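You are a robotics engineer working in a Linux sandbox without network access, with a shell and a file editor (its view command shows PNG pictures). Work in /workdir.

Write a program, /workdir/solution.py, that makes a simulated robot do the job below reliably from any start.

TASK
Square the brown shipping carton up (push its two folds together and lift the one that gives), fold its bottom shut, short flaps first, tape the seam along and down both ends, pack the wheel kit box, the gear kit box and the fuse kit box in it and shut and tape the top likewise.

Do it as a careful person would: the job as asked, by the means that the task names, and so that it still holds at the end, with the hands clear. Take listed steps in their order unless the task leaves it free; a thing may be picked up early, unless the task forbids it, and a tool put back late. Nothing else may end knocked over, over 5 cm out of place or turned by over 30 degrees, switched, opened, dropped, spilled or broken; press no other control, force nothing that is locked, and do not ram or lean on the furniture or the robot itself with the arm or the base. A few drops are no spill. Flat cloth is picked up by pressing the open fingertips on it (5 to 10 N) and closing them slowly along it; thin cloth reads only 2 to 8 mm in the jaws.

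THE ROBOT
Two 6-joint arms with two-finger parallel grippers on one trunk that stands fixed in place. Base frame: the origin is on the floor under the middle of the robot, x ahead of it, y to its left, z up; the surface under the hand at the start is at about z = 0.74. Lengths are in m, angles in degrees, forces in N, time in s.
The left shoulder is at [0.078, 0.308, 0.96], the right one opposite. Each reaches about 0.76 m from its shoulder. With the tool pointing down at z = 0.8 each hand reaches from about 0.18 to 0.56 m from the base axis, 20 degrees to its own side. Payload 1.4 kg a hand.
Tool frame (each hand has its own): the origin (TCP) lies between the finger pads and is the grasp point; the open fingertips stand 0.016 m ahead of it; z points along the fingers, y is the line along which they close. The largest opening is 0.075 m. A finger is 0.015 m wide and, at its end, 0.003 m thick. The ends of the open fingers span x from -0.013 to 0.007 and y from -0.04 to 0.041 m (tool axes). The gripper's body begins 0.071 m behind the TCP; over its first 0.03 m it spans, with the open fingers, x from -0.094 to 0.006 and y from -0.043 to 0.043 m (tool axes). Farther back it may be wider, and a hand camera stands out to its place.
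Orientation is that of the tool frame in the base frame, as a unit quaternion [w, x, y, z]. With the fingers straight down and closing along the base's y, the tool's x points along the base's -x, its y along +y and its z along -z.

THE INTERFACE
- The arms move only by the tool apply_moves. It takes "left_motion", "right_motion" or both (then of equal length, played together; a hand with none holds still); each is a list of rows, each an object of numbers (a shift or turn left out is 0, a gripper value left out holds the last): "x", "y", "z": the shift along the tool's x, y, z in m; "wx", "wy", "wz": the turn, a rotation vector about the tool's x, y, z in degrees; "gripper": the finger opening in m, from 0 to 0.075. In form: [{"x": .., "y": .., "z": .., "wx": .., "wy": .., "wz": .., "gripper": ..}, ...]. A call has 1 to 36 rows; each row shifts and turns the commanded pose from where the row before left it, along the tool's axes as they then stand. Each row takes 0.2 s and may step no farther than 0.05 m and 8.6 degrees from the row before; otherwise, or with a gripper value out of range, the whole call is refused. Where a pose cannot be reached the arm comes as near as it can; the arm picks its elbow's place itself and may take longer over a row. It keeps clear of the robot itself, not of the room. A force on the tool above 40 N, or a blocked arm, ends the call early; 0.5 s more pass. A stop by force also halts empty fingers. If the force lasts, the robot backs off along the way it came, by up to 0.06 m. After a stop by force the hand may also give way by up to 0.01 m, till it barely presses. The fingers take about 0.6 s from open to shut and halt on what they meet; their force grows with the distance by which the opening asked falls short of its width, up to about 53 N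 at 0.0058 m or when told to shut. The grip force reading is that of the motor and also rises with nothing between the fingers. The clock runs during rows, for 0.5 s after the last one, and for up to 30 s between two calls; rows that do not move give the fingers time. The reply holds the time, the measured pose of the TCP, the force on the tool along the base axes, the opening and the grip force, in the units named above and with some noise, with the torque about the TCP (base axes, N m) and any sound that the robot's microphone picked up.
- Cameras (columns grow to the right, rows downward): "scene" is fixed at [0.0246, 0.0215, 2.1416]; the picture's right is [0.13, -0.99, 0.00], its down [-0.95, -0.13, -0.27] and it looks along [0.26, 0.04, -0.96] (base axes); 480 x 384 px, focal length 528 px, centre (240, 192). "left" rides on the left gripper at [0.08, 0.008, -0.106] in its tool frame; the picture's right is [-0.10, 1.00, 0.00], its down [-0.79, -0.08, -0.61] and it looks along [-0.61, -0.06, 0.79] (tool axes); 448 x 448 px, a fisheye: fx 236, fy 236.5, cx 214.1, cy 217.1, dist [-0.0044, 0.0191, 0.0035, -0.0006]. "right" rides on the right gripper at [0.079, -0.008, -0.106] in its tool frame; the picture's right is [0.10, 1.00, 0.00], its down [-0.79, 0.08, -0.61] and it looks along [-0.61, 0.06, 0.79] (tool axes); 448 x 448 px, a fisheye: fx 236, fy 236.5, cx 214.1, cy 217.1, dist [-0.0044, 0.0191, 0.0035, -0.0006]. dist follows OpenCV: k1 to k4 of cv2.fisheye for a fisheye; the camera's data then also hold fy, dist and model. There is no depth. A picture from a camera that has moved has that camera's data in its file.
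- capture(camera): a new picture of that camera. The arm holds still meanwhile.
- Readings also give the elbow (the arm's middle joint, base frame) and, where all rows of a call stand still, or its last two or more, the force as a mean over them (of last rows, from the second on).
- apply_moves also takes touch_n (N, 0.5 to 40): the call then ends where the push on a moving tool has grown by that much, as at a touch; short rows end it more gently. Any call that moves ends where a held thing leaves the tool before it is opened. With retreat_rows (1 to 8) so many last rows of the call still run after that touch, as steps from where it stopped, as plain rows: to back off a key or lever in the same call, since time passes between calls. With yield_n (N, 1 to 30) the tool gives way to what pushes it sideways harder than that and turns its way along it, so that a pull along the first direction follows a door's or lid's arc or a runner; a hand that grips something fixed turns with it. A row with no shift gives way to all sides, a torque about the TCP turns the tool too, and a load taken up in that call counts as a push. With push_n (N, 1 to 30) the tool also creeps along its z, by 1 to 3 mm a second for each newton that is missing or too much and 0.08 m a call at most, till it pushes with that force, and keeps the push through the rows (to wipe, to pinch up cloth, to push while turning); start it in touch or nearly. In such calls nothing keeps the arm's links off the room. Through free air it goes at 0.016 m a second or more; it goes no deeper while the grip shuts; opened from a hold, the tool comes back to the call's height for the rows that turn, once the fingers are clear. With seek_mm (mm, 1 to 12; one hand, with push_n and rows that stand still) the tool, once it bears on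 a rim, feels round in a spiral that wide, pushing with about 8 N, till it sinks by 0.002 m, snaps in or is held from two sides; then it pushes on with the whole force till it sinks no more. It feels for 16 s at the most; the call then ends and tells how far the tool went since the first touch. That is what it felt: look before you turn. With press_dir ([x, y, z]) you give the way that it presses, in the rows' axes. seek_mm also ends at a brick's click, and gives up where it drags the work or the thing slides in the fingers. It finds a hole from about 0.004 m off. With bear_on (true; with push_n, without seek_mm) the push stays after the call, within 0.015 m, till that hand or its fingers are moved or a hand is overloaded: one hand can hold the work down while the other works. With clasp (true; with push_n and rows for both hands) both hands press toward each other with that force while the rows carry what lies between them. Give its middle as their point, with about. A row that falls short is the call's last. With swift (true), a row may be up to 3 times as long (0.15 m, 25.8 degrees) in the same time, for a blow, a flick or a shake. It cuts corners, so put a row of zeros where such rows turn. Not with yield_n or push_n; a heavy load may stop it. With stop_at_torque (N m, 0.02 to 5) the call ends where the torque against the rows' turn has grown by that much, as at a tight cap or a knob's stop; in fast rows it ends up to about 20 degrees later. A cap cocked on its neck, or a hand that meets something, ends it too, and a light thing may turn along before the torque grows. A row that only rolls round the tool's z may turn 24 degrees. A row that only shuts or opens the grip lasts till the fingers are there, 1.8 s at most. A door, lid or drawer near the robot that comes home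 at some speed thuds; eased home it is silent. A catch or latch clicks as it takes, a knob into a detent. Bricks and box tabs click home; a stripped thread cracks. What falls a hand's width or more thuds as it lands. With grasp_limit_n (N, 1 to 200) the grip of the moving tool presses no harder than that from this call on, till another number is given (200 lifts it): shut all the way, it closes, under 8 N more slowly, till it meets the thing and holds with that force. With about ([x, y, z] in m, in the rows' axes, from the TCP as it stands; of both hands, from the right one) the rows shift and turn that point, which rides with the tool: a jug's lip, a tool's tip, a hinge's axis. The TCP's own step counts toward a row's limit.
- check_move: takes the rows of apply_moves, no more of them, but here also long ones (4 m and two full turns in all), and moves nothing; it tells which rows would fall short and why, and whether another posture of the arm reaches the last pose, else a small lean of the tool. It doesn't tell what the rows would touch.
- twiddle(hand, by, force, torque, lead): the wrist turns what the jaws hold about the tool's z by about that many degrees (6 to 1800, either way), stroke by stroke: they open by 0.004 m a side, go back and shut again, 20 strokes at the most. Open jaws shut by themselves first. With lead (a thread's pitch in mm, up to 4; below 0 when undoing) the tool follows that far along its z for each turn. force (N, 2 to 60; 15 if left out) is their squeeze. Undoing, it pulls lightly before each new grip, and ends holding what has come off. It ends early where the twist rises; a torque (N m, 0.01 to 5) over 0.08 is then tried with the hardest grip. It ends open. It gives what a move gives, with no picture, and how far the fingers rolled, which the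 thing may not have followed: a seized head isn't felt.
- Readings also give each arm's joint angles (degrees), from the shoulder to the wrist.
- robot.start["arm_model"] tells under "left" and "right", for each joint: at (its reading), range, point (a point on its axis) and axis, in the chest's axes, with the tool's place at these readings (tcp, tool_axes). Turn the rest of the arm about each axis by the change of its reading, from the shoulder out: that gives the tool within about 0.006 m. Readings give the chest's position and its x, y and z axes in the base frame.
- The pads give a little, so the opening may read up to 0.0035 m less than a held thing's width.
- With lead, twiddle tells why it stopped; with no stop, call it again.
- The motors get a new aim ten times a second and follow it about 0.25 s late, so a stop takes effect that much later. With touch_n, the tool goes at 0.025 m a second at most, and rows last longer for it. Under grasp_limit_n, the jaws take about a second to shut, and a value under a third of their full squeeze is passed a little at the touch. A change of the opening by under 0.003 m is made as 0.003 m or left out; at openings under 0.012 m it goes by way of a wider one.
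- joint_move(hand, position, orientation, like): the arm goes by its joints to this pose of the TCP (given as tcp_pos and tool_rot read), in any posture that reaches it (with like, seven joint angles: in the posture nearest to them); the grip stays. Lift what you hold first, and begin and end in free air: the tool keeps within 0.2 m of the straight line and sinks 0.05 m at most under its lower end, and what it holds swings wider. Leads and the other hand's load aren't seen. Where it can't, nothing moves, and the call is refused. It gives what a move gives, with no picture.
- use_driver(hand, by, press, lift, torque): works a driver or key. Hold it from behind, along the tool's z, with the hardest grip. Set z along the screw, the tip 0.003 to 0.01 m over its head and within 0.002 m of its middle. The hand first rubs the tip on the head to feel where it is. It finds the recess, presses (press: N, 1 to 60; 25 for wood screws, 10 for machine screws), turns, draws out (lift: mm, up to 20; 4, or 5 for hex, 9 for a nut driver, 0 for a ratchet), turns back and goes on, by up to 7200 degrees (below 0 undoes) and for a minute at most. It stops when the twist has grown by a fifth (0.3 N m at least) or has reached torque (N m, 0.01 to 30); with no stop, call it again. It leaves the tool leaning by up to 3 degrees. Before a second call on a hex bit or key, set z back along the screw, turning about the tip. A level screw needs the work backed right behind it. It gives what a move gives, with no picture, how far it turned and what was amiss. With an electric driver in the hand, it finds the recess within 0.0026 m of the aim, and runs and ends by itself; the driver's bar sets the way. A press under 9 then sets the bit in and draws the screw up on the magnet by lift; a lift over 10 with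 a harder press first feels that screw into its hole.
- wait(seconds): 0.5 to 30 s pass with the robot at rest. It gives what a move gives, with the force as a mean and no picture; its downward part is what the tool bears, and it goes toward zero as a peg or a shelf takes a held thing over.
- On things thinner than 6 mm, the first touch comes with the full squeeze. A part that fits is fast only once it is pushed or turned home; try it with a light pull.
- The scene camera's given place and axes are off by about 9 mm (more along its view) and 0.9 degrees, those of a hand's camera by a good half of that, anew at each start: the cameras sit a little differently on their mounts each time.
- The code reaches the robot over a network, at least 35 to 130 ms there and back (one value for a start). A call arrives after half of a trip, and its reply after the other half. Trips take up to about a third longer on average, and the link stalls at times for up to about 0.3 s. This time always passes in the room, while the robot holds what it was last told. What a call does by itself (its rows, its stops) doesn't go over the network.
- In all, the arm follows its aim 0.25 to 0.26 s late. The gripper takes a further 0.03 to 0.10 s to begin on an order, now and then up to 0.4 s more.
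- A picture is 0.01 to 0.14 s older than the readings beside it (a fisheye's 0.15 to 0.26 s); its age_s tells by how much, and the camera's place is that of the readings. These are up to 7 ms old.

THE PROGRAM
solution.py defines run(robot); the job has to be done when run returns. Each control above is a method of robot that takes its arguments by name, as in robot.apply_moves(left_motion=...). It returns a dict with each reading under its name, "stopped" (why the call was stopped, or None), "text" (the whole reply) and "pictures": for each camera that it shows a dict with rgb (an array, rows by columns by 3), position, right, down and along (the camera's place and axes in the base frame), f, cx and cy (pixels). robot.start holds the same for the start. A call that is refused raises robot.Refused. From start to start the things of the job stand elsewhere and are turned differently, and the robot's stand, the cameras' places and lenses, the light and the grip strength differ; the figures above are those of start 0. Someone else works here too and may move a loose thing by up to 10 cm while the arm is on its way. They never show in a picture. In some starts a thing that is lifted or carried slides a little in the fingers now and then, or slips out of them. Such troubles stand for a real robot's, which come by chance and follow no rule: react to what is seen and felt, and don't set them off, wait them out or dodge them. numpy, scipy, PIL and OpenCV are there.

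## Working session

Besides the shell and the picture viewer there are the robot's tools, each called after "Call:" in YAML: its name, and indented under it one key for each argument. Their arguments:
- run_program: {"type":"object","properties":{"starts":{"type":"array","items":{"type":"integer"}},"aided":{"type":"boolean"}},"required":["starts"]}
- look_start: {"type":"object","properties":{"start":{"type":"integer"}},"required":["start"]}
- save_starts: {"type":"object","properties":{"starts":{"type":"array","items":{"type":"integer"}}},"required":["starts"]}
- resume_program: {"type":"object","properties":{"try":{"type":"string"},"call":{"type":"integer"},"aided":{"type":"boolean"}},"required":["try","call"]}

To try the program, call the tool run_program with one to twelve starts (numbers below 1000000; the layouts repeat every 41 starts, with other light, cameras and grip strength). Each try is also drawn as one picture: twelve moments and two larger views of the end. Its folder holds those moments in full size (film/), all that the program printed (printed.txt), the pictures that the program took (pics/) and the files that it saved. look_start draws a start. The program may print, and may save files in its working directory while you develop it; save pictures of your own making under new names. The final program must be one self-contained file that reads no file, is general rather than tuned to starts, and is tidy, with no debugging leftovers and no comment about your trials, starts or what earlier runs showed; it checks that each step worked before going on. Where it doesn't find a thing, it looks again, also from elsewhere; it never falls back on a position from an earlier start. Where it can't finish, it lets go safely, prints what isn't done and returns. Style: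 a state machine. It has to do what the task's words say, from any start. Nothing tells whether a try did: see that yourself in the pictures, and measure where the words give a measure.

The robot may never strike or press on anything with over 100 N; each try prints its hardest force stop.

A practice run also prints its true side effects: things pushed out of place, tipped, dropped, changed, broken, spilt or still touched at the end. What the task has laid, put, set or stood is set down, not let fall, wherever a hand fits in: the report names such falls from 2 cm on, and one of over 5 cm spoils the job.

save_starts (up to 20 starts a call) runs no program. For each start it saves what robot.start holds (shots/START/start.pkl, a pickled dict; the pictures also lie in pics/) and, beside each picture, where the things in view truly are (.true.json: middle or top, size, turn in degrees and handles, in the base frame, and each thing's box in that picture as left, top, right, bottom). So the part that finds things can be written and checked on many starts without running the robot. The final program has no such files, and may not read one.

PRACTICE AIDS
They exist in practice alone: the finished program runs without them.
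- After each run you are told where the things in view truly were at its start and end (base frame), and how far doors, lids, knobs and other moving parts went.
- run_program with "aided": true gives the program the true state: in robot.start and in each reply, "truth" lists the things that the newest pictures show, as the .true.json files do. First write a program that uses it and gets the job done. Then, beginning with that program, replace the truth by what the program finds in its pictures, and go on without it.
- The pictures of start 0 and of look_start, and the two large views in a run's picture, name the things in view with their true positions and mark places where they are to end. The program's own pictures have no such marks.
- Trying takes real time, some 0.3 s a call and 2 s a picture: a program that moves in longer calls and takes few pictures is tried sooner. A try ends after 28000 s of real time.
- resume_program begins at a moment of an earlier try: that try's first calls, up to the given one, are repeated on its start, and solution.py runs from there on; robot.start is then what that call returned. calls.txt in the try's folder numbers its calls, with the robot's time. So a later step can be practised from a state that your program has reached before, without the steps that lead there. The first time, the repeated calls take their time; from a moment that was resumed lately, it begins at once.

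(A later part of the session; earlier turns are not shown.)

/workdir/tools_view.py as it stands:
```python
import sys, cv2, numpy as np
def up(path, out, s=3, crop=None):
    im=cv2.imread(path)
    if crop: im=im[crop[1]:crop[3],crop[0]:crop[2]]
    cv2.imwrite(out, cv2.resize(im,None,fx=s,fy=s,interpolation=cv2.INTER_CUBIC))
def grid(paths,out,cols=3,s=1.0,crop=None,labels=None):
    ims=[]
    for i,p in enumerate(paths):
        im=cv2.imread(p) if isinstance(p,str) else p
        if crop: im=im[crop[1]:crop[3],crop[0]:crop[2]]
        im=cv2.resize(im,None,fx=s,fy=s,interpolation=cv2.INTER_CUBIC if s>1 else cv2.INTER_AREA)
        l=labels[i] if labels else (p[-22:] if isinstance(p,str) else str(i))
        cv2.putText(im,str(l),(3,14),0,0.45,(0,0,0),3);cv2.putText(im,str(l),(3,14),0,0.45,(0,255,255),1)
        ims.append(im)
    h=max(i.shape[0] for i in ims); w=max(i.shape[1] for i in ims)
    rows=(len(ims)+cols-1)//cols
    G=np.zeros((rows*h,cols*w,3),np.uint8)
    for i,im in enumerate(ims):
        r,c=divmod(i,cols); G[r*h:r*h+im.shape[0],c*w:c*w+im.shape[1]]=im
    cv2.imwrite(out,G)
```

```bash
cd /workdir; python - <<'E'
from tools_view import grid
import cv2
d='runs/094_start246/pics/'
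grid([d+n+'.png' for n in ('565_right','574_right','584_right','588_right','608_right','618_right','627_right','634_right')],'v/a.png',4,0.85,crop=(0,0,448,320))
d='runs/094_start254/pics/'; e='runs/094_start259/pics/'
grid([d+n+'.png' for n in ('364_right','377_left','378_right','380_left','381_right','399_left','400_right','403_right')]+[e+n+'.png' for n in ('366_left','367_right','390_right','404_right')],'v/b.png',4,0.85,crop=(0,0,448,320))
E
cat dev2.py
```

```text
# ---------------------------------------------------------------- development only
import pickle, base64, time, traceback, sys, types
_LOG = []
def log(*a):
    if not _LOG: _LOG.append(open('log.txt', 'w'))
    print(*a, file=_LOG[0], flush=True)
def f3(v): return '[' + ' '.join('%.3f' % a for a in v) + ']'
def f0(v): return '[' + ' '.join('%d' % round(a) for a in v) + ']'
D = types.SimpleNamespace(truth={}, job=None, looks=[], gauge=Pose([0, 0, -0.004], np.eye(3)), state='', true=None)
class Counted:
    def __init__(s, robot, n=0):
        s.robot, s.n, s.start, s.Refused = robot, n, robot.start, robot.Refused
    def __getattr__(s, name):
        f = getattr(s.robot, name)
        def call(**k):
            s.n += 1
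            r = f(**k)
            if name == 'capture': D.truth.update({t['name']: t for t in r.get('truth') or []})
            else:
                D.truth = {}
                extra = [l for l in r['text'].split('\n') if l and not l.startswith(('stops so far', 'time', 'left_', 'right_', 'chest', 'left joints', 'right joints'))]
                if extra: log('   >> #%d' % s.n, ' | '.join(extra)[:200].replace('heard: ', '').replace('rip, ', 'r'))
            return r
        return call
def caller():
    f = sys._getframe(2)
    while f.f_code.co_name in ('move', 'send', '_send', 'trail', '<genexpr>'): f = f.f_back
    return '%s:%d' % (f.f_code.co_name, f.f_lineno - f.f_code.co_firstlineno)
_send0 = Rig.send
def _send(g, orders, options):
    try: _send0(g, orders, options)
    finally:
        for h in orders:
            P, G = g.pose(h), orders[h][-1].goal
            log('  . #%d %s %s p%s e%s er%s F%s ff%s g%.0f' % (g.robot.n, caller(), h[0], f3(P.at(TIP)), f0((P.at(TIP) - G.at(TIP)) * 1000), f0(rotvec(P.R @ G.R.T)), f0(g.reading[h + '_force']), f0(G.wrench[:3]), 1000 * g.width(h)))
    if re.match(OPT.get('peek', '$'), caller()): peek(caller())
    if re.match(OPT.get('roller', '$'), caller()): roller(g, caller())
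    if g.held and re.match(OPT.get('inhand', '$'), caller()): inhand(g, caller())
Rig.send = _send
NAMES = ('left', 'back', 'right', 'front')
def true_carton(prior):
    T = {k.replace('brown shipping carton', '').strip(): t for k, t in D.truth.items() if 'carton' in k}
    c = prior.but(flaps=prior.flaps.copy()); known = np.zeros((2, 4), bool)
    for w, n in enumerate(NAMES):
        if n + ' wall' in T: c.spread = 180 - T[n + ' wall']['now'] if n == 'back' else T[n + ' wall']['now']
        for e, m in enumerate(('bottom', 'top')):
            if '%s %s flap' % (n, m) in T: c.flaps[e, w] = T['%s %s flap' % (n, m)]['now']; known[e, w] = True
    A, B = [], []
    for w, n in enumerate(NAMES):
        t = T.get('' if n == 'front' else n + ' wall')
        if t: A.append(c.wall(w).mean(0)); B.append(t['centre'])
        for e, m in enumerate(('bottom', 'top')):
            t = T.get('%s %s flap' % (n, m))
            if t: A += [c.flap(e, w).mean(0), c.flap(e, w)[:2].mean(0)]; B += [t['centre'], t['pivot']]
    if len(A) < 4: return None
    A, B = np.array(A), D.gauge.at(np.array(B)); R = Rotation.align_vectors(B - B.mean(0), A - A.mean(0))[0].as_matrix()
    return c.but(pose=Pose(B.mean(0) - R @ A.mean(0), R), known=known)
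def true_thing(thing):
    if isinstance(thing, Carton): return true_carton(thing)
    t = D.truth.get('red tape gun' if isinstance(thing, Gun) else thing.name)
    if not t: return None
    p = np.array(t['centre']) - (0 if isinstance(thing, Gun) else thing.size[2] / 2) * Z
    return thing.but(pose=D.gauge @ Pose(p, rot(Z, t['yaw'])), tilt=t['tilt'])
def tell(t):
    if t is None: return 'None'
    s = '%s y%.0f' % (f3(t.pose.p), t.yaw)
    if isinstance(t, Carton):
        tilt = math.degrees(math.acos(min(1, np.abs(t.pose.R[2]).max())))
        s += ' t%d%s sp%.0f ' % (t.turns, '+%.0f' % tilt if tilt > 1.5 else '', t.spread) + ''.join(f0(f) if np.abs(f).max() > 2.5 else '-' for f in t.flaps)
    return s + (' heel%d' % t.heel if getattr(t, 'heel', 0) else '') + (' tilt%d' % t.tilt if getattr(t, 'tilt', 0) else '')
def peek(tag):
    D.job.rig.robot.capture(camera='scene'); t = true_carton(D.true or D.job.carton); D.true = t or D.true
    log('   peek', tag, tell(t))
def inhand(g, tag):
    hand, thing, grasp = g.held; v = g.view(hand); t = D.truth.get('red tape gun' if isinstance(thing, Gun) else thing.name); P = g.pose(hand) @ grasp.inverse()
    D.looks.append(dict(state=D.state, n=g.robot.n, how='inhand', views=[pack_view(v)], prior=dump(thing.but(pose=P)), seen=None, true=None, truth=t))
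    if t: log('   inhand', tag, f0(1000 * (P.local(D.gauge.at(t['centre'])) - (0 if isinstance(thing, Gun) else thing.size[2] / 2) * Z)), 'tilt %d/%d' % (t['tilt'], math.degrees(math.acos(np.clip(P.R[2, 2], -1, 1)))))
def roller(g, tag):
    from scipy.optimize import least_squares
    g.robot.capture(camera='scene'); t = D.truth.get('red tape gun'); c = true_carton(D.true or D.job.carton); D.true = c or D.true
    if not t or not c: return log('   roller', tag, 'unseen')
    site = D.job.carton.site; P = g.pose('right') @ getattr(D, 'grasp', TAPING_GRASP).inverse(); R = lambda v: rot(Z, v[0]) @ rot(site.R[:, 1], v[1]) @ P.R
    v = least_squares(lambda v: [math.degrees(math.acos(R(v)[2, 2])) - t['tilt'], np.hypot(*R(v)[:2, 0]) * wrap(azimuth(R(v)[:, 0]) - t['yaw'] - azimuth(D.gauge.R[:, 0])), 0.1 * v[0]], [0.1, 0.1]).x
    T = Pose(D.gauge.at(t['centre']), R(v)); cs = c.site
    log('   roller', tag, 'true', f0(1000 * cs.local(T.at(Gun.ROLLER))), 'est', f0(1000 * site.local(P.at(Gun.ROLLER))), 'axis', f0(np.degrees(T.R[:, 2] @ cs.R)[1:]), 'car', f0(1000 * site.local(cs.p)), '%.0f' % wrap(c.yaw - D.job.carton.yaw, 180))
_gs = grasp_seen
def grasp_seen(rig):
    D.grasp = _gs(rig); log('   slip', f0(1000 * (rig.held[2].p - D.grasp.p))); return D.grasp
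def pack_view(v):
    return dict(png=cv2.imencode('.png', v.rgb)[1].tobytes(), hand=v.hand, q=v.q, p=v.pose.p, R=v.pose.R, focal=v.focal, centre=v.centre, lens=v.lens)
def dump(t): return t and dict(vars(t), pose=(t.pose.p, t.pose.R), cls=type(t).__name__)
def watch(cls, name):
    plain = getattr(cls, name)
    def method(self, views, *a, **k):
        if getattr(D, 'busy', 0): return plain(self, views, *a, **k)
        D.busy = 1; t0 = time.time()
        try: seen = plain(self, views, *a, **k)
        finally: D.busy = 0
        true = true_thing((D.true or self) if cls is Carton else self)
        if cls is Carton and true: D.true = true
        if cls is Carton and true and true.turns == 3 and D.state == 'pack':
            K = {k.name[0]: f0(1000 * true.site.local(t.pose.p)) for k in D.job.kits for t in [true_thing(k)] if t and true.holds(t)}
            if K: log('  inside', K)
        D.looks.append(dict(state=D.state, n=D.job.rig.robot.n, how=name, views=[pack_view(v) for v in views] if name != 'found' or cls is Carton or D.state != 'survey' else None, prior=dump(self), seen=dump(seen), true=dump(true)))
        err = ''
        if true and seen:
            err = ' e%s %.0f' % (f0(1000 * (seen.pose.p - true.pose.p)[:2]), wrap(seen.yaw - true.yaw, 180))
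            if cls is Carton and true.spread > 10: err += ' s%.0f f%s' % (seen.spread - true.spread, f0((seen.flaps - true.flaps)[true.turns // 2]))
        log('  %s %s %s%s fit%.2f' % (name[0], getattr(self, 'name', cls.__name__)[:3], tell(true) if true else '?' + tell(seen), err, seen.fit if seen else 0) + (' HEEL%d' % seen.heel if getattr(seen, 'heel', 0) else ''))
        if true and name == 'refined' and cls.__name__ in OPT.get('truth', '') and (cls is not Carton or true.spread > 10):
            if cls is Carton:
                R = rot(Z, true.yaw - 90) @ rot(Y, 90 * true.turns) @ Carton().pose.R
                return true.but(pose=Pose(true.pose.p, R)).rested()
            return true
        return seen
    setattr(cls, name, method)
for _c in (Carton, Gun, Kit):
    for _n in ('found', 'strayed', 'refined', 'checked'): watch(_c, _n)
_tc = Carton.bare_spots
def _bare_spots(c, views):
    out = _tc(c, views); log('  tape [%d]' % out, ''.join(s[0] for s in D.job.rig.heard)); return out
Carton.bare_spots = _bare_spots
_print = print
def print(*a, **k):
    if not k: log('!!', *a)
    _print(*a, **k)
_view0 = Rig.view
def _view(g, hand):
    v = _view0(g, hand)
    if D.state == 'survey': D.early = {**getattr(D, 'early', {}), **D.truth}; D.truth = dict(D.early)
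    return v
Rig.view = _view
def gauge(job):
    P = [(t.pose.p, s.pose.p) for s in job.kits + [job.carton] * 3 for t in [true_thing(s)] if t and np.linalg.norm(t.pose.p - s.pose.p) < 0.04]
    if len(P) < 4: return
    A, B = (np.array(P)[:, k, :2] @ [1, 1j] for k in (0, 1)); w = np.angle(np.vdot(A - A.mean(), B - B.mean())); t = B.mean() - np.exp(1j * w) * A.mean()
    D.gauge = Pose([t.real, t.imag, -0.004], rot(Z, math.degrees(w))); log('  gauge %s %.1f' % (f3(D.gauge.p), math.degrees(w)))
def freeze(o):
    if isinstance(o, Pose): return ('#P', o.p, o.R, o.wrench)
    if isinstance(o, Order): return ('#O', [freeze(x) for x in o])
    if isinstance(o, (Thing, Arm, Rig, Job)): return ('#C', type(o).__name__, {k: freeze(v) for k, v in vars(o).items() if k not in ('robot', 'views')})
    if type(o) is dict: return {k: freeze(v) for k, v in o.items() if k not in ('pictures', 'truth')}
    if type(o) in (list, tuple): return [freeze(x) for x in o]
    return o
def thaw(o):
    if type(o) is tuple and o and type(o[0]) is str:
        if o[0] == '#P': return Pose(*o[1:])
        if o[0] == '#O': return Order(*thaw(o[1]))
        if o[0] == '#C':
            c = globals()[o[1]]; x = c.__new__(c); vars(x).update(thaw(o[2])); return x
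    if type(o) is dict: return {k: thaw(v) for k, v in o.items()}
    if type(o) is list: return [thaw(x) for x in o]
    return o
def traced(name, f):
    @functools.wraps(f)
    def state(job):
        D.state = name; n = job.rig.robot.n
        if name not in ('look', 'decide'): log('== %s #%d t%.0f' % (name, n, job.rig.reading['time']))
        if name != 'survey' and n != getattr(D, 'saved', 0):
            D.saved = n
            pickle.dump(dict(job=freeze(job), n=n, state=name, gauge=freeze(D.gauge), true=freeze(D.true)), open('ck_%d.pkl' % n, 'wb'))
        if eval(OPT.get('stop', '0'), globals(), dict(job=job, state=name)): return None
        out = f(job)
        if name == 'survey': gauge(job)
        return out
    return state
def run(robot):
    if CHECKPOINT:
        ck = min((pickle.loads(base64.b64decode(c)) for c in CHECKPOINT), key=lambda c: abs(thaw(c['job']).rig.reading['time'] - robot.start['time'])); init = Rig.__init__; Rig.__init__ = lambda g, r: None; job = Job(robot); Rig.__init__ = init; vars(job).update(vars(thaw(ck['job'])))
        job.rig.robot = Counted(robot, ck['n']); D.gauge, D.true = thaw(ck['gauge']), thaw(ck['true']); Job.survey = functools.wraps(Job.survey)(lambda j: getattr(j, ck['state'])); job.tries['survey'] = 0; job.tries[ck['state']] -= 1
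    else: job = Job(Counted(robot))
    D.job = job
    for name in STATES:
        if hasattr(Job, name) and not (CHECKPOINT and name == 'survey'): setattr(Job, name, traced(name, getattr(Job, name)))
    try: job.run()
    except Exception: log('!!', [(x.name, x.lineno) for x in traceback.extract_tb(sys.exc_info()[2])][2:], repr(sys.exc_info()[1])[:200])
    log('== end #%d t%.0f' % (job.rig.robot.n, job.rig.reading['time']))
    pickle.dump(D.looks, open('looks.pkl', 'wb'))
STATES = 'survey look decide lay open square tumble pack fold_short fold_long tape inspect put_back recover give_up'.split()
```

View /workdir/v/a.png

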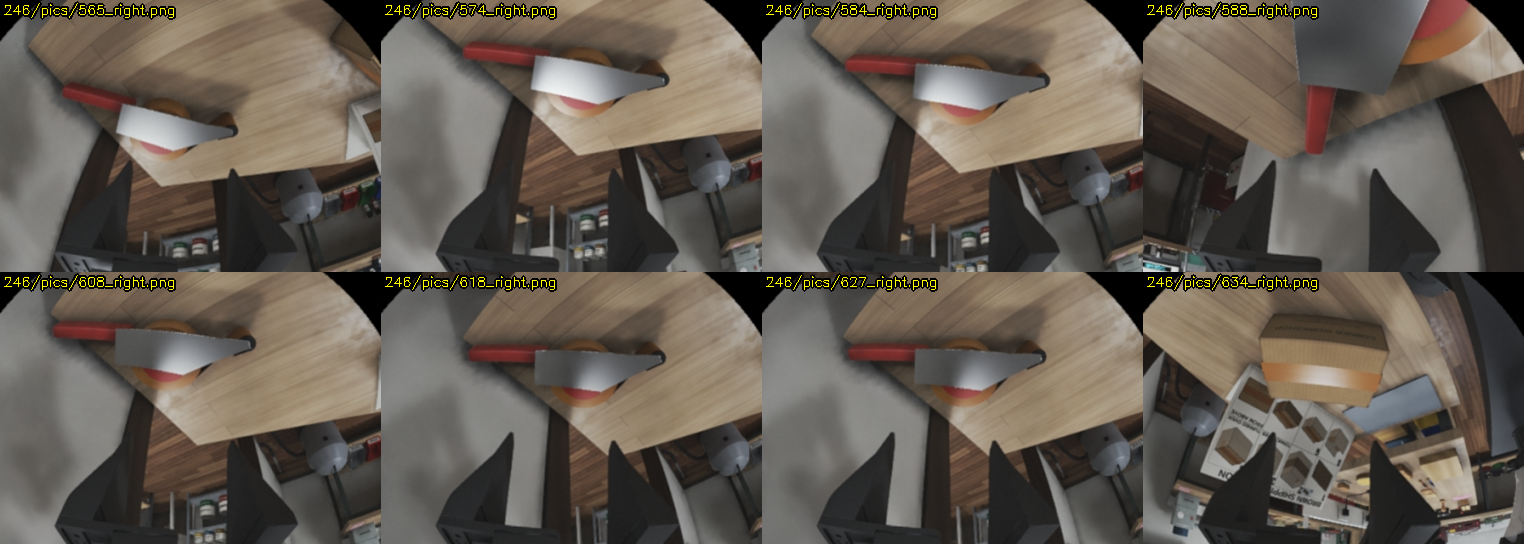

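View /workdir/v/b.png

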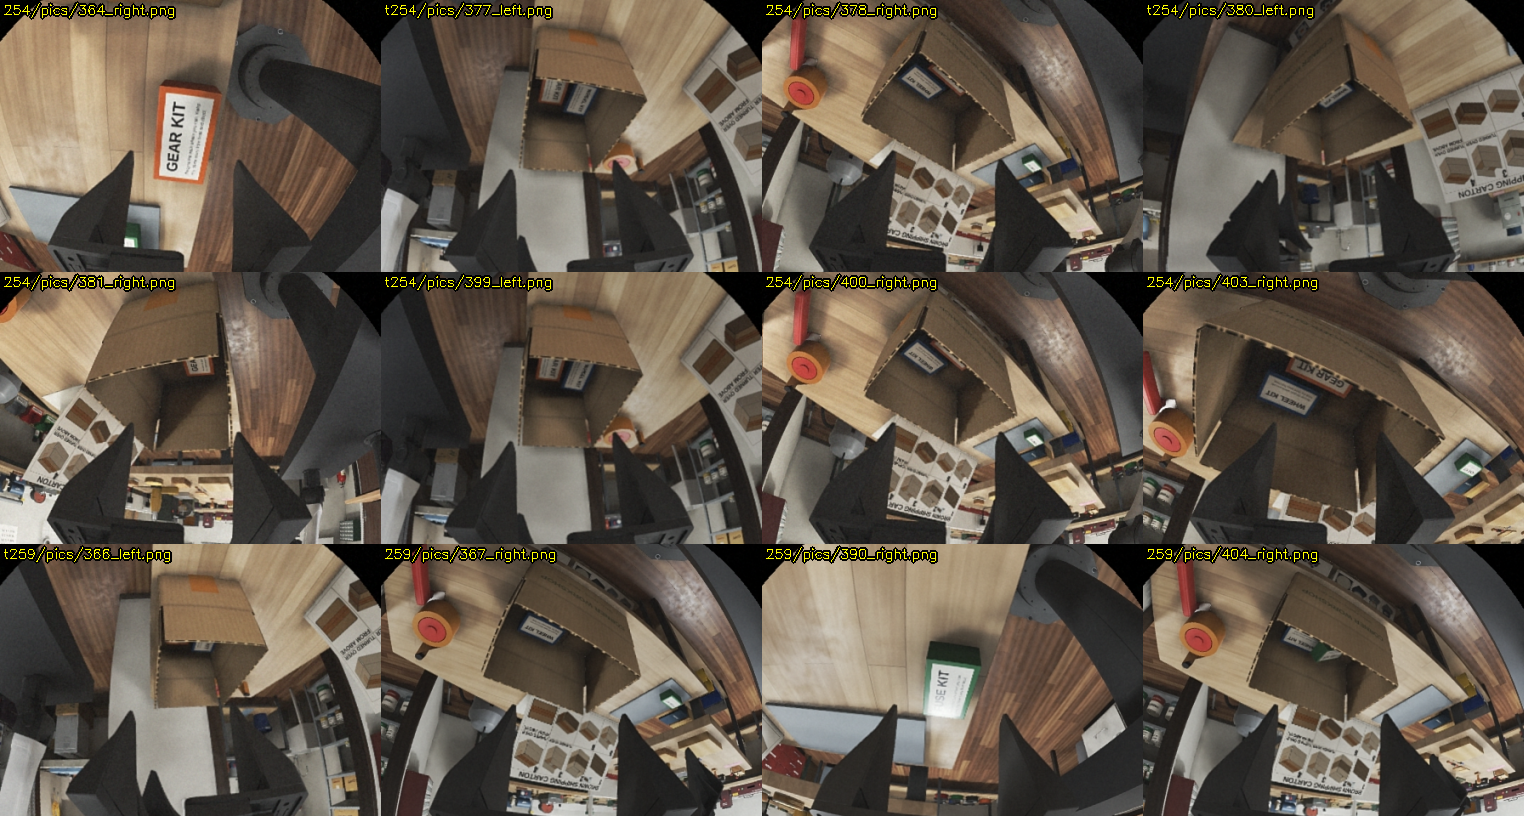

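```bash
cd /workdir; cat t_see.py lib.py; cat pt/far.py pt/drop.py; cat t_flip.py | head -40; grep -n "def arm_points\|def body\|J5\|forearm\|fa" geo3.py | head -20
```

```text
"""t_see.py run n:how[:view] ... draws seen (green) over the views"""
exec(open('/workdir/data.py').read())
L=pickle.load(open(glob.glob('/workdir/runs/%s*/looks.pkl'%sys.argv[1])[0],'rb')); ims=[];lab=[]
for a in sys.argv[2].split(','):
    n,*k=a.split(':'); l=[l for l in L if l['n']>=int(n) and l['views']][0]
    for i,v in enumerate(l['views']):
        if k and str(i) not in k: continue
        ims.append(draw(unpack(v),[thing(l['seen'])] if len(sys.argv)<4 else [],s=1.3)); lab.append('%d %s %d'%(l['n'],v['hand'],i))
grid(ims,'/workdir/v/a.png',2,labels=lab)
import pickle, sys, time, glob, os
for _f in ('a_arms','b_rig','c_calib','d_things'): exec(compile(open('/workdir/src/%s.py'%_f).read(),_f,'exec'))
def draw(view,things,s=2,rows=290,color=(0,255,0)):
    im=cv2.resize(view.rgb[:rows,:,::-1],None,fx=s,fy=s,interpolation=cv2.INTER_CUBIC)
    for k,t in enumerate(things):
        for v,u in view.project(t.seen(view)[0]).T: cv2.circle(im,(int((u+.5)*s*4),int((v+.5)*s*4)),3,[(0,255,0),(255,0,255),(255,255,0),(0,0,255),(255,0,0)][k%5],-1,cv2.LINE_AA,2)
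    return im
from tools_view import grid
def unpack(d):
    v=View.__new__(View); v.rgb=cv2.imdecode(np.frombuffer(d['png'],np.uint8),1); v.hand=d['hand']; v.q=d['q']; v.pose=Pose(d['p'],d['R']); v.focal,v.centre,v.lens=d['focal'],d['centre'],d['lens']; return v
def thing(d):
    if d is None: return None
    c=globals()[d['cls']]; t=c.__new__(c); vars(t).update(d); t.pose=Pose(*d['pose']); return t
SURVEYED = 'gASVsRwAAAAAAACMAiNDlIwDSm9ilH2UKIwDcmlnlGgAjANSaWeUfZQojAdyZWFkaW5nlH2UKIwHc3RvcHBlZJROjAR0ZXh0lIwAlIwEdGltZZRHAAAAAAAAAACMDGxlZnRfdGNwX3Bvc5RdlChHP9JwOvt+kQBHP9tDlYEGJN1HP/AJa7mMfihljA1sZWZ0X3Rvb2xfcm90lF2UKEe/cGJN0vGp/Ee/cGJN0vGp/Ec/8AAAAAAAAEc/cGJN0vGp/GWMCmxlZnRfZm9yY2WUXZQoRz+5mZmZmZmaRz/jMzMzMzMzR7/TMzMzMzMzZYwObGVmdF9mdF90b3JxdWWUXZQoRwAAAAAAAAAARwAAAAAAAAAARz+EeuFHrhR7ZYwPbGVmdF9ncmlwX3dpZHRolEc/syylenhsIowQbGVmdF9ncmFzcF9mb3JjZZRHAAAAAAAAAACMEWxlZnRfam9pbnQgYW5nbGVzlF2UKEfAOJmZmZmZmkdAGZmZmZmZmkcAAAAAAAAAAEdAVzMzMzMzM0dAVEAAAAAAAEdAVqzMzMzMzUfAOBmZmZmZmmWMCmxlZnRfZWxib3eUXZQoRz+659Vmz0HyRz/UjOcDr7fpRz/zjOcDr7fpZYwNcmlnaHRfdGNwX3Bvc5RdlChHP9Xwb2lEZzhHv8jbi6xxDLNHP+52yLQ5WBBljA5yaWdodF90b29sX3JvdJRdlChHP2BiTdLxqfxHv2iTdLxqfvpHP/AAAAAAAABHP3iTdLxqfvpljAtyaWdodF9mb3JjZZRdlChHv+AAAAAAAABHP9MzMzMzMzNHv8mZmZmZmZpljA9yaWdodF9mdF90b3JxdWWUXZQoR7+euFHrhR64R7+UeuFHrhR7Rz+euFHrhR64ZYwQcmlnaHRfZ3JpcF93aWR0aJRHP7MspXp4bCKMEXJpZ2h0X2dyYXNwX2ZvcmNllEc/uZmZmZmZmowScmlnaHRfam9pbnQgYW5nbGVzlF2UKEdAMbMzMzMzM0dALwAAAAAAAEcAAAAAAAAAAEdAV0zMzMzMzUdAUbmZmZmZmkdAVlmZmZmZmkdAMUzMzMzMzWWMC3JpZ2h0X2VsYm93lF2UKEc/wqzZ6D5CW0e/0WhysCDEnEc/82yLQ5WBBmWMDmNoZXN0IHBvc2l0aW9ulF2UKEc/Kjbi6xxDLUeAAAAAAAAAAEc/7rn1WbPQfWWMCmNoZXN0IGF4ZXOUXZQoXZQoRz/wAAAAAAAAR786NuLrHEMtRwAAAAAAAAAAZV2UKEc/Ojbi6xxDLUc/8AAAAAAAAEcAAAAAAAAAAGVdlChHAAAAAAAAAABHAAAAAAAAAABHP/AAAAAAAABlZYwJYXJtX21vZGVslH2UKIwEbGVmdJR9lCiMAmF0lF2UKEfAOJcKPXCj10dAGZmZmZmZmkcAAAAAAAAAAEdAVzXCj1wo9kdAVD9cKPXCj0dAVqo9cKPXCkfAOAzMzMzMzWWMBXJhbmdllF2UKF2UKEfAYoAAAAAAAEdAZaAAAAAAAGVdlChHwFYAAAAAAABHQF2AAAAAAABlXZQoRwAAAAAAAAAARwAAAAAAAAAAZV2UKEdAAAAAAAAAAEdAZeAAAAAAAGVdlChHwFYAAAAAAABHQFYAAAAAAABlXZQoR0AAAAAAAAAAR0BmQAAAAAAAZV2UKEfAXYAAAAAAAEdAXYAAAAAAAGVljAVwb2ludJRdlChdlChHP664UeuFHrhHP9MzMzMzMzNHv6Tw2ETQE6llXZQoRz+0BOpKjBVNRz/Tuy/sVtXQRwAAAAAAAAAAZV2UKEc/tATqSowVTUc/07sv7FbV0EcAAAAAAAAAAGVdlChHP7rhR64UeuFHP9SDEm6XjVBHP9DLKV6eGwllXZQoRz/VWbPQfIS2Rz/bNnoPkJa8Rz/SD5CWu5jIZV2UKEc/16Kcd5prUUc/3EGJN0vGqEc/yqMFUyYXwmVdlChHP9VP3ztk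Wh1HP9s5wOvt+kRHP8YhllK9PDZlZYwEYXhpc5RdlChdlChHAAAAAAAAAABHAAAAAAAAAABHv/AAAAAAAABlXZQoR7/aoWHk92X+Rz/tGPxQSBbwRwAAAAAAAAAAZV2UKEcAAAAAAAAAAEcAAAAAAAAAAEcAAAAAAAAAAGVdlChHv9qhYeT3Zf5HP+0Y/FBIFvBHAAAAAAAAAABlXZQoR7/aoWHk92X+Rz/tGPxQSBbwRwAAAAAAAAAAZV2UKEc/7Rj8UEgW8Ec/2p++dsi0OUe/cGJN0vGp/GVdlChHP4FocrAgxJxHv4IFvAGjbi9HP+//Lkjopx5lZYwGc2xpZGVzlF2UKImJiYmJiYlljAN0Y3CUXZQoRz/SbPQfIS13Rz/bRTjvNNahRz+lqFh5Pdl/ZYwJdG9vbF9heGVzlF2UKF2UKEe/7/8uSOinHke/g0BOpKjBVUc/gTQE6kqMFWVdlChHv4ML4N7SiM5HP+//Lkjopx5HP4I6Kcd5prVlXZQoR7+BaHKwIMScRz+CBbwBo24vR7/v/y5I6KceZWV1jAVyaWdodJR9lChoM12UKEdAMbXCj1wo9kdALxR64UeuFEcAAAAAAAAAAEdAV0zMzMzMzUdAUbhR64UeuEdAVlhR64UeuEdAMVmZmZmZmmVoNV2UKF2UKEfAYoAAAAAAAEdAZaAAAAAAAGVdlChHwFYAAAAAAABHQF2AAAAAAABlXZQoRwAAAAAAAAAARwAAAAAAAAAAZV2UKEdAAAAAAAAAAEdAZeAAAAAAAGVdlChHwFYAAAAAAABHQFYAAAAAAABlXZQoR0AAAAAAAAAAR0BmQAAAAAAAZV2UKEfAXYAAAAAAAEdAXYAAAAAAAGVlaD5dlChdlChHP664UeuFHrhHv9MzMzMzMzNHv6Tw2ETQE6llXZQoRz+0OVgQYk3TR7/Sz0HyEtdzRwAAAAAAAAAAZV2UKEc/tDlYEGJN00e/0s9B8hLXc0cAAAAAAAAAAGVdlChHP8K9PDYRNAVHv9FvAGjbi6xHP9BGc4HX2/VlXZQoRz/YsPJ7sv7FR7/JFocrAgxKRz/Nv0h/y5I6ZV2UKEc/2yEtdzGPxUe/x4bCJoCdSUc/xFBIFvAGjmVdlChHP9i6xxDLKV9Hv8kC3gDRtxdHP7+De0ojOcFlZWhHXZQoXZQoRwAAAAAAAAAARwAAAAAAAAAARz/wAAAAAAAAZV2UKEe/03Zf2K2rn0c/7nuy/sVtXUcAAAAAAAAAAGVdlChHAAAAAAAAAABHAAAAAAAAAABHAAAAAAAAAABlXZQoR7/Tdl/YraufRz/ue7L+xW1dRwAAAAAAAAAAZV2UKEe/03Zf2K2rn0c/7nuy/sVtXUcAAAAAAAAAAGVdlChHv+57sv7FbV1Hv9N2X9itq59Hv3sImgJ1JUZlXZQoRz9ok3S8an76Rz+I/FBIFvAHR7/v/y5I6KceZWVoUF2UKImJiYmJiYllaFJdlChHP9Xwb2lEZzhHv8jYRNATqSpHv4BiTdLxqfxlaFRdlChdlChHv/AAAAAAAABHv3nOB19v0iBHv2llK9PDYRNlXZQoR795zgdfb9IgRz/v/y5I6KceRz+I/FBIFvAHZV2UKEc/aJN0vGp++kc/iPxQSBbwB0e/7/8uSOinHmVldXV1jAVoZWFyZJRdlIwEaGVsZJROjARhcm1zlH2UKIwEbGVmdJRoAIwDQXJtlH2UKIwEaGFuZJRof4wGZXJyb3JzlIwWbnVtcHkuX2NvcmUubXVsdGlhcnJheZSMDF9yZWNvbnN0cnVjdJSTlIwFbnVtcHmUjAduZGFycmF5lJOUSwCFlEMBYpSHlFKUKEsBSwyFlGiHjAVkdHlwZZSTlIwCZjiUiYiHlFKUKEsDjAE8lE5OTkr/////Sv////9LAHSUYolDYBgweJFrsva/+9vZbdO04D/rDopHcHfYv1vvDFqGa8q/swcpMrr+878VzbQa6Rjkv8g/f2/rl72/IxuL33dttD+49P9/x7q1Pxh9o+jLMFq/TZ0U+f6cKL/+XioKRqN3v5R0lGKMB29wZW5pbmeURz+zMzMzMzMzjAVtb3VudJQojAIjUJRohmiJSwCFlGiLh5RSlChLAUsDhZRok4lDGE4VjaLhYLQ/QBfYwQtFfj+A2SXajlG7v5R0lGJohmiJSwCFlGiLh5RSlChLAUsDSwOGlGiTiUNI31Fsu0l6uL+7Wxs/2Sbpv+P3mXqni+O/nNnWd3fa7z/VLVwgwFazv5wI85rTAq6/nA/g9pxXEr9WHoQ5pKLjv3dRWeGEROk/lHSUYmiGaIlLAIWUaIuHlFKUKEsBSwaFlGiTiUMwAAAAAAAAAAAAAAAAAAAAAAAAAAAAAAAAAAAAAAAAAAAAAAAA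AAAAAAAAAAAAAAAAlHSUYnSUjAVvcmRlcpSMAiNPlF2UKChommiGaIlLAIWUaIuHlFKUKEsBSwOFlGiTiUMYZVl6FtUj3j/Btgx3SfzQP7MG1hpuT/A/lHSUYmiGaIlLAIWUaIuHlFKUKEsBSwNLA4aUaJOJQ0hkWMbmYRrcv0Ff0iDyR+s/IM/kCtEk0j89+tri7MbgP9S7ghgq9t8/NO8BkUQS5r+UpTe92FjnvwuRL3T3vcO/khmq1v9R5b+UdJRiaIZoiUsAhZRoi4eUUpQoSwFLBoWUaJOJQzAAAAAAAAAAAAAAAAAAAAAAAAAAAAAAAAAAAAAAAAAAAAAAAAAAAAAAAAAAAAAAAACUdJRidJRohmiJSwCFlGiLh5RSlChLAUsGhZRok4lDMAoAAAAAACDABVvdrTWwNkAYasMRmTFTQJ8ldDePM1FANEsAGMRbRkAICMCnUX1NwJR0lGJohmiJSwCFlGiLh5RSlChLAUsGhZRok4lDMAAAAAAAAPC/AAAAAAAA8L8AAAAAAADwvwBkRV/N6+q/AAAAAAAA8L8AAAAAAADwP5R0lGIoaJpohmiJSwCFlGiLh5RSlChLAUsDhZRok4lDGBqdrgXPo90/hFZcv2/u0D9WX2kwrgPwP5R0lGJohmiJSwCFlGiLh5RSlChLAUsDSwOGlGiTiUNIgP1ynGcc3r8kLWEZVT7rP5lf4tPQss0/9ery6V144T8BHcS/1THfP6/442trzuW/wBhq4BMv5r8Q6dszC9PIv+J13SgxNua/lHSUYmiGaIlLAIWUaIuHlFKUKEsBSwaFlGiTiUMwAAAAAAAAAAAAAAAAAAAAAAAAAAAAAAAAAAAAAAAAAAAAAAAAAAAAAAAAAAAAAAAAlHSUYnSUZYaUdYeUjAVyaWdodJRoAGiAfZQoaIJo5WiDaIZoiUsAhZRoi4eUUpQoSwFLDIWUaJOJQ2CEaBIdkS7kP5cDQOuN/9g/g9oqnP7B7L8K808d4pgAwGdkPun7uu+/wlRvcCok+j/WDublxdLHPzFZbhHHK7C/+xNY4CIpp7+3gSP3+Vd1P8ebqfGsM1g/MxqysCJZhb+UdJRiaJhHP7MzMzMzMzNomShommiGaIlLAIWUaIuHlFKUKEsBSwOFlGiTiUMYxNRbK68atD/AsFhkK9J/v3ikU2UL6bq/lHSUYmiGaIlLAIWUaIuHlFKUKEsBSwNLA4aUaJOJQ0hFEydlGDa5PyO4IT3BKOm/PIiwjHeF478vMzshLNjvP0a+iJqAGLQ/j9ip+h10rj/1DOl0QmdSP01ZNggoneO/bixOcsVI6T+UdJRiaIZoiUsAhZRoi4eUUpQoSwFLBoWUaJOJQzAAAAAAAAAAAAAAAAAAAAAAAAAAAAAAAAAAAAAAAAAAAAAAAAAAAAAAAAAAAAAAAACUdJRidJRormivXZQoKGiaaIZoiUsAhZRoi4eUUpQoSwFLA4WUaJOJQxiCSIm3LyDcP+LKJjBwo92/c5L97DBq7j+UdJRiaIZoiUsAhZRoi4eUUpQoSwFLA0sDhpRok4lDSCqkO2dp0OW/65OnGo8+5b+i/6VW+K3TP89S9Ck4LeS/q4YPtmXh5z/x/wnhRlDLPxYrt16ywNe/MAVeDQrKqL8/VnQwkaztv5R0lGJohmiJSwCFlGiLh5RSlChLAUsGhZRok4lDMAAAAAAAAAAAAAAAAAAAAAAAAAAAAAAAAAAAAAAAAAAAAAAAAAAAAAAAAAAAAAAAAJR0lGJ0lGiGaIlLAIWUaIuHlFKUKEsBSwaFlGiTiUMw/v//////OMBNNnGAqK43QHtDme1v8VNAacoQzK0xUEBP19XnHXtRQMoYzKpOwFDAlHSUYmiGaIlLAIWUaIuHlFKUKEsBSwaFlGiTiUMwAAAAAAAA8L8AAAAAAADwPwAAAAAAAPA/AAAAAAAA8L8AAAAAAADwPwAAAAAAAPA/lHSUYihommiGaIlLAIWUaIuHlFKUKEsBSwOFlGiTiUMYCH7KesUY3D/wqyfsLSzdv4ISq3j5n+4/lHSUYmiGaIlLAIWUaIuHlFKUKEsBSwNLA4aUaJOJQ0h6PwERWBTlvw/GnFHa+uW/qLtks6am0z/sYaIgMbbkv3bljhifNuc/c/mcIz76zT9il2jm7ozYv50KbsIyw6a/oGdTWYeE7b+UdJRiaIZoiUsAhZRoi4eUUpQoSwFLBoWUaJOJQzAAAAAAAAAAAAAAAAAAAAAAAAAAAAAAAAAAAAAAAAAAAAAAAAAAAAAAAAAAAAAAAACUdJRidJRlhpR1h5R1jAZhZHJpZnSUj5R1h5SMBXRyaWVzlIwLY29sbGVjdGlvbnOUjAdDb3VudGVylJOUfZSMBnN1cnZleZRLAXOFlFKUjAZj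YXJ0b26UaACMBkNhcnRvbpR9lCiMBHBvc2WUKGiaaIZoiUsAhZRoi4eUUpQoSwFLA4WUaJOJQxhSjZduEoPgP7fKoUW289G/wvUoXI/C5z+UdJRiaIZoiUsAhZRoi4eUUpQoSwFLA0sDhpRok4lDSNwOQhjxzna/AAAAAAAAAAA96mN83//vvz7qY3zf/+8/AAAAAAAAAADbDkIY8c52vwAAAAAAAAAAAAAAAAAA8L8AAAAAAAAAAJR0lGJohmiJSwCFlGiLh5RSlChLAUsGhZRok4lDMAAAAAAAAAAAAAAAAAAAAAAAAAAAAAAAAAAAAAAAAAAAAAAAAAAAAAAAAAAAAAAAAJR0lGJ0lIwHc3VwcG9ydJRohIwGc2NhbGFylJOUaJNDCJByP1ktLn9AlIaUUpSMA2ZpdJRqWQEAAGiTQwhdYgaWA4/aP5SGlFKUjAZzcHJlYWSUR0AAAAAAAAAAjAVmbGFwc5RohmiJSwCFlGiLh5RSlChLAUsCSwSGlGiTiUNAAAAAAAAAAAAAAAAAAAAAAAAAAAAAAAAAAAAAAAAAAAAAAAAAAAAAAAAAAAAAAAAAAAAAAAAAAAAAAAAAAAAAAJR0lGKMBXRhcGVzlEsAdYeUjANndW6UaACMA0d1bpR9lChqQwEAAChommiGaIlLAIWUaIuHlFKUKEsBSwOFlGiTiUMYFoPAyqFF4D+BwMqhRbbhv3sUrkfheug/lHSUYmiGaIlLAIWUaIuHlFKUKEsBSwNLA4aUaJOJQ0gf7UA00SruP58F9a0lWdW/AAAAAAAAAACeBfWtJVnVPx/tQDTRKu4/AAAAAAAAAAAAAAAAAAAAAAAAAAAAAAAAAAAAAAAA8D+UdJRiaIZoiUsAhZRoi4eUUpQoSwFLBoWUaJOJQzAAAAAAAAAAAAAAAAAAAAAAAAAAAAAAAAAAAAAAAAAAAAAAAAAAAAAAAAAAAAAAAACUdJRidJRqVwEAAGpZAQAAaJNDCDWArMo7LGVAlIaUUpRqXQEAAGpZAQAAaJNDCPSCeRFIbuE/lIaUUpR1h5SMBGtpdHOUXZQoaACMA0tpdJR9lChqQwEAAChommiGaIlLAIWUaIuHlFKUKEsBSwOFlGiTiUMYl8L1KFyP3j8KJzEIrBzCPwIrhxbZzuc/lHSUYmiGaIlLAIWUaIuHlFKUKEsBSwNLA4aUaJOJQ0h6R0JsH7uLv5Z/ZL0//++/AAAAAAAAAACWf2S9P//vP3lHQmwfu4u/AAAAAAAAAAAAAAAAAAAAAAAAAAAAAAAA////////7z+UdJRiaIZoiUsAhZRoi4eUUpQoSwFLBoWUaJOJQzAAAAAAAAAAAAAAAAAAAAAAAAAAAAAAAAAAAAAAAAAAAAAAAAAAAAAAAAAAAAAAAACUdJRidJRqVwEAAGpZAQAAaJNDCJz+bLV7fFdAlIaUUpRqXQEAAGpZAQAAaJNDCBctkn/a5NY/lIaUUpSMBG5hbWWUjA13aGVlbCBraXQgYm94lIwEc2l6ZZRdlChHP7cKPXCj1wpHP6wo9cKPXClHP6FocrAgxJxljAV3aWR0aJRHP6wo9cKPXCmMA2h1ZZRL14wEc2VhdJRohmiJSwCFlGiLh5RSlChLAUsDhZRok4lDGAAAAAAAAAAAAAAAAAAAAAAAAAAAAAAAAJR0lGJ1h5RoAGqKAQAAfZQoakMBAAAoaJpohmiJSwCFlGiLh5RSlChLAUsDhZRok4lDGO0mMQisHOI/CPyp8dJNwj8CK4cW2c7nP5R0lGJohmiJSwCFlGiLh5RSlChLAUsDSwOGlGiTiUNImLqHJ0Llnr+lVIw/RfzvvwAAAAAAAAAApVSMP0X87z+YuocnQuWevwAAAAAAAAAAAAAAAAAAAAAAAAAAAAAAAP///////+8/lHSUYmiGaIlLAIWUaIuHlFKUKEsBSwaFlGiTiUMwAAAAAAAAAAAAAAAAAAAAAAAAAAAAAAAAAAAAAAAAAAAAAAAAAAAAAAAAAAAAAAAAlHSUYnSUalcBAABqWQEAAGiTQwj/98nEBK9OQJSGlFKUal0BAABqWQEAAGiTQwhk9PsCiqDVP5SGlFKUaqUBAACMDGdlYXIga2l0IGJveJRqpwEAAF2UKEc/uFHrhR64Ukc/qp++dsi0OUc/pHrhR64Ue2VqqQEAAEc/qp++dsi0OWqqAQAASxRqqwEAAGiGaIlLAIWUaIuHlFKUKEsBSwOFlGiTiUMYCtejcD0Ktz8AAAAAAAAAAAAAAAAAAAAAlHSUYnWHlGgAaooBAAB9lChqQwEAAChommiGaIlLAIWUaIuHlFKUKEsBSwOFlGiTiUMYKLByaJHt2D9iYOXQItvBPwIrhxbZzuc/lHSUYmiGaIlLAIWUaIuHlFKUKEsB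SwNLA4aUaJOJQ0iVS+QAyXKgvxpZHIbF+++/AAAAAAAAAAAaWRyGxfvvP5VL5ADJcqC/AAAAAAAAAAAAAAAAAAAAAAAAAAAAAAAA////////7z+UdJRiaIZoiUsAhZRoi4eUUpQoSwFLBoWUaJOJQzAAAAAAAAAAAAAAAAAAAAAAAAAAAAAAAAAAAAAAAAAAAAAAAAAAAAAAAAAAAAAAAACUdJRidJRqVwEAAGpZAQAAaJNDCAWdjQFOv1FAlIaUUpRqXQEAAGpZAQAAaJNDCJrgRnxt8NM/lIaUUpRqpQEAAIwMZnVzZSBraXQgYm94lGqnAQAAXZQoRz+zMzMzMzMzRz+nCj1wo9cKRz+crAgxJul5ZWqpAQAARz+nCj1wo9cKaqoBAABLfWqrAQAAaIZoiUsAhZRoi4eUUpQoSwFLA4WUaJOJQxgK16NwPQq3vwAAAAAAAACAAAAAAAAAAICUdJRidYeUZYwGYmVmb3JllE6MA21hdJRohmiJSwCFlGiLh5RSlChLAUsDhZRok4lDGJfC9Shcj94/CicxCKwcwj8CK4cW2c7nP5R0lGKMCGd1bl9ob21llE6MBXRhcGVklEsAjAZwYWNrZWSUSwB1h5Qu'
def run(robot):
    job = Job(Counted(robot, 457)); old = thaw(pickle.loads(base64.b64decode(SURVEYED))); D.job = job
    for hand, arm in job.rig.arms.items() if False else (): pass
    job.rig.arms = old.rig.arms
    for hand, arm in job.rig.arms.items(): arm.stand(read_pose(robot.start, hand))
    job.rig.adrift = set(HANDS)
    job.mat, job.kits, job.gun_home, job.taped, job.packed = old.mat, old.kits, old.gun, 1, 3
    job.gun = old.gun.moved(np.array([0.1, 0.1, 0]))
    c = old.carton.opened(90).tipped(90).tipped(90).tipped(90).sealed(1).placed(job.place('tape'), 127)
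    job.carton = c.folded(90, c.upper(Y), c.upper(-Y)).folded(55, c.upper(X), c.upper(-X)).rested().placed(job.place('tape'), 127)
    Job.survey = functools.wraps(Job.survey)(lambda j: j.look)
    for name in STATES:
        if hasattr(Job, name) and name != 'survey': setattr(Job, name, traced(name, getattr(Job, name)))
    try: job.run()
    except Exception: log('!!', [(x.name, x.lineno) for x in traceback.extract_tb(sys.exc_info()[2])][2:], repr(sys.exc_info()[1])[:200])
    log('== end #%d t%.0f' % (job.rig.robot.n, job.rig.reading['time']))
    pickle.dump(D.looks, open('looks.pkl', 'wb'))
_arm_init = Arm.__init__
def _init(a, hand, start):
    a.hand, a.errors, a.opening, a.mount, a.order = hand, np.zeros(12), 0.075, None, None
Arm.__init__ = _init
LIMITS.update(tape=40, recover=50, look=300, fold_long=60)
_recover0 = Job.recover
@functools.wraps(_recover0)
def _recover(job):
    D.since = getattr(D, 'since', 0) + 1
    return _recover0(job) if D.since < 3 else None
Job.recover = _recover
_tape0 = tape
DROPS = list(OPT.get('drops', []))
def tape(rig, carton):
    if not DROPS: return _tape0(rig, carton)
    t = DROPS.pop(0); log('DROP', t); D.since = 0
    goal = easy(rolling(carton.site, TAPING_GRASP, -0.18, 0.15, 90))['right']
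    path = rig.path([{'right': goal}], 0.04, 6, True)['right']; k = max(1, round(t * len(path)))
    orders = rig.arms['right'].orders(path)[1:]; rows = []; arm = rig.arms['right']
    for i, order in enumerate(orders[:k + 2]):
        step, arm.order = arm.order.sent.inverse() @ order.sent, order
        rows.append(dict(zip(('x', 'y', 'z', 'wx', 'wy', 'wz', 'gripper'), map(float, (*step.p, *rotvec(step.R), 0.0 if i < k else 0.05)))))
    rig.call('apply_moves', right_motion=rows, swift=True)
    rig.grip('right', 0.0)
    raise Trouble('dropped')
import glob,sys,time
for _f in sorted(glob.glob('src/?_*.py')): exec(compile(open(_f).read(),_f,'exec'))
def drag(rig,paths,press,fl=55):
    if pointing('right',paths['right'],fl) is None: raise Trouble('nodrag')
G=[]
def take(rig,hand,thing,grasp): G.append(grasp)
def release(*a): pass
class R:
    def move(s,*keys,**k):
        for a,b in zip(keys,keys[1:]):
            if min(inverse('right',a['right'].toward(b['right'],t))[1] for t in np.linspace(0,1,12))<-5: raise Trouble('path')
def solve(a):
    W,x,y,yaw=a; g=Gun().moved(np.array([x,y,0.]),yaw); place=np.array([max(W[0]-0.07,0.42),W[1]-0.64]); s=''
    try:
        for k in range(4):
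            G.clear(); g=turn_over(R(),g,place,W[1]-0.885)
            if G: return s+'%d'%round(g.yaw)+('a' if G[0].R[0,0]<0 else 'b')
            s+='d'
    except Trouble as e: return s+'X'+str(e)[0]
    return 'LOOP'
if __name__=='__main__':
    import multiprocessing; P=multiprocessing.Pool(2)
    for W in ((0.475,0.135),):
        print('W',W)
        for x in (0.4,0.52,0.64):
            for y in (W[1]-0.6,W[1]-0.72):
                print('  %.2f %.2f'%(x,y),' '.join('%-6s'%s for s in P.map(solve,[(W,x,y,yaw) for yaw in range(-180,180,30)])))
```

```bash
cd /workdir; export OMP_NUM_THREADS=1; ls runs/094_start246/pics | head -8; cat runs/094_start246/pics/565_right.json | head -c 900; echo; sed -n 1,45p geo3.py | cut -c1-200
```

```text
000_left.json
000_left.png
000_right.json
000_right.png
000_scene.json
000_scene.png
002_left.json
002_left.png
{"position": [0.3377, -0.4937, 1.0625], "right": [0.4188, 0.907, -0.0434], "down": [0.5945, -0.2377, 0.7682], "along": [0.6864, -0.3475, -0.6388], "f": 236.0, "cx": 214.1, "cy": 217.1, "fy": 236.5, "dist": [-0.0044, 0.0191, 0.0035, -0.0006], "model": "fisheye", "age_s": 0.196}
"""clearance model on src/"""
def hand_pts(w):
    P=[]
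    for s in (-1,1):
        P+=[(-0.003,s*(w/2+0.0015),0.012,0.003),(0.003,s*(w/2+0.012),-0.03,0.004),(-0.04,s*(w/2+0.012),-0.03,0.004),(-0.07,s*(w/2+0.015),-0.055,0.004),(0.003,s*(w/2+0.026),-0.068,0.004)]
        P+=[(x,s*0.043,z,0.004) for x in (-0.09,-0.044,0.002) for z in (-0.075,-0.098)]
    P+=[(-0.044,0,-0.125,0.032),(-0.044,0,-0.167,0.042),(0.08,0,-0.112,0.02),(0.03,0,-0.112,0.01)]
    return np.array(P)
def arm_pts(h,q,w=0.02):
    H=hand_pts(w); J,AX,G=links(h,q); out=SIDE[h]*AX[4]; E=J[2]-0.06*(rot(Z,-SIDE[h]*q[0])@rot(Y,q[1]+q[2]))[:,0]
    A=[np.r_[J[3],0.04],np.r_[J[4]+0.045*out,0.034],np.r_[J[4]+0.075*out,0.036],np.r_[J[2],0.04]]+[np.r_[E+(J[3]-E)*t,0.033] for t in (0,0.2,0.4,0.6,0.8)]+[np.r_[J[1]+(J[2]-J[1])*t,0.04] for t in (0,0
    return np.vstack([np.c_[G.at(H[:,:3]),H[:,3]],A])
def boxd(P,c,half,R=np.eye(3)):
    d=np.abs((P[:,:3]-c)@R)-half
    return np.linalg.norm(np.maximum(d,0),axis=1)+np.minimum(d.max(1),0)-P[:,3]
def B(x0,x1,y0,y1,z0,z1): return (np.array([x0+x1,y0+y1,z0+z1])/2,np.array([x1-x0,y1-y0,z1-z0])/2,np.eye(3))
def room(W,kits=True):
    x,y=W; Rl=rot(Z,3.4)@rot(Y,20)
    r=dict(table=B(x-0.2,x+0.5,y-0.875,y+0.1,0.6,0.74),kits=B(x-0.115,x+0.12,y-0.05,y+0.05,0.7,0.79),bench=B(x-0.2,x+0.5,y+0.14,y+0.8,0.6,0.85),board=B(x-0.14,x+0.12,y+0.155,y+0.36,0.6,0.88),heatgun=B
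      leaflet=(np.array([x+0.178,y-0.157,0.74])+Rl@np.array([0.02,0,0.14]),np.array([0.02,0.21,0.142]),Rl),wall=B(x-0.36,x+0.15,y-1.2,y-0.885,0,2),switch=B(x-0.1,x+0.02,y-1.2,y-0.865,1.08,1.27),slab=B
    if not kits: del r['kits']
    return r
def clear(P,obs):
    d={k:boxd(P[:-3] if k=='slab' else P,*v).min() for k,v in obs.items()}; k=min(d,key=d.get); return d[k],k
def apart(A,B): return (np.linalg.norm(A[:,None,:3]-B[None,:,:3],axis=2)-A[:,None,3]-B[None,:,3]).min()
```

Call:
save_starts:
  starts: [246,254,259]

```text
shots/246: start.pkl, pics/000_scene.true.json, pics/000_right.true.json, pics/000_left.true.json
shots/254: start.pkl, pics/000_scene.true.json, pics/000_right.true.json, pics/000_left.true.json
shots/259: start.pkl, pics/000_scene.true.json, pics/000_right.true.json, pics/000_left.true.json
```

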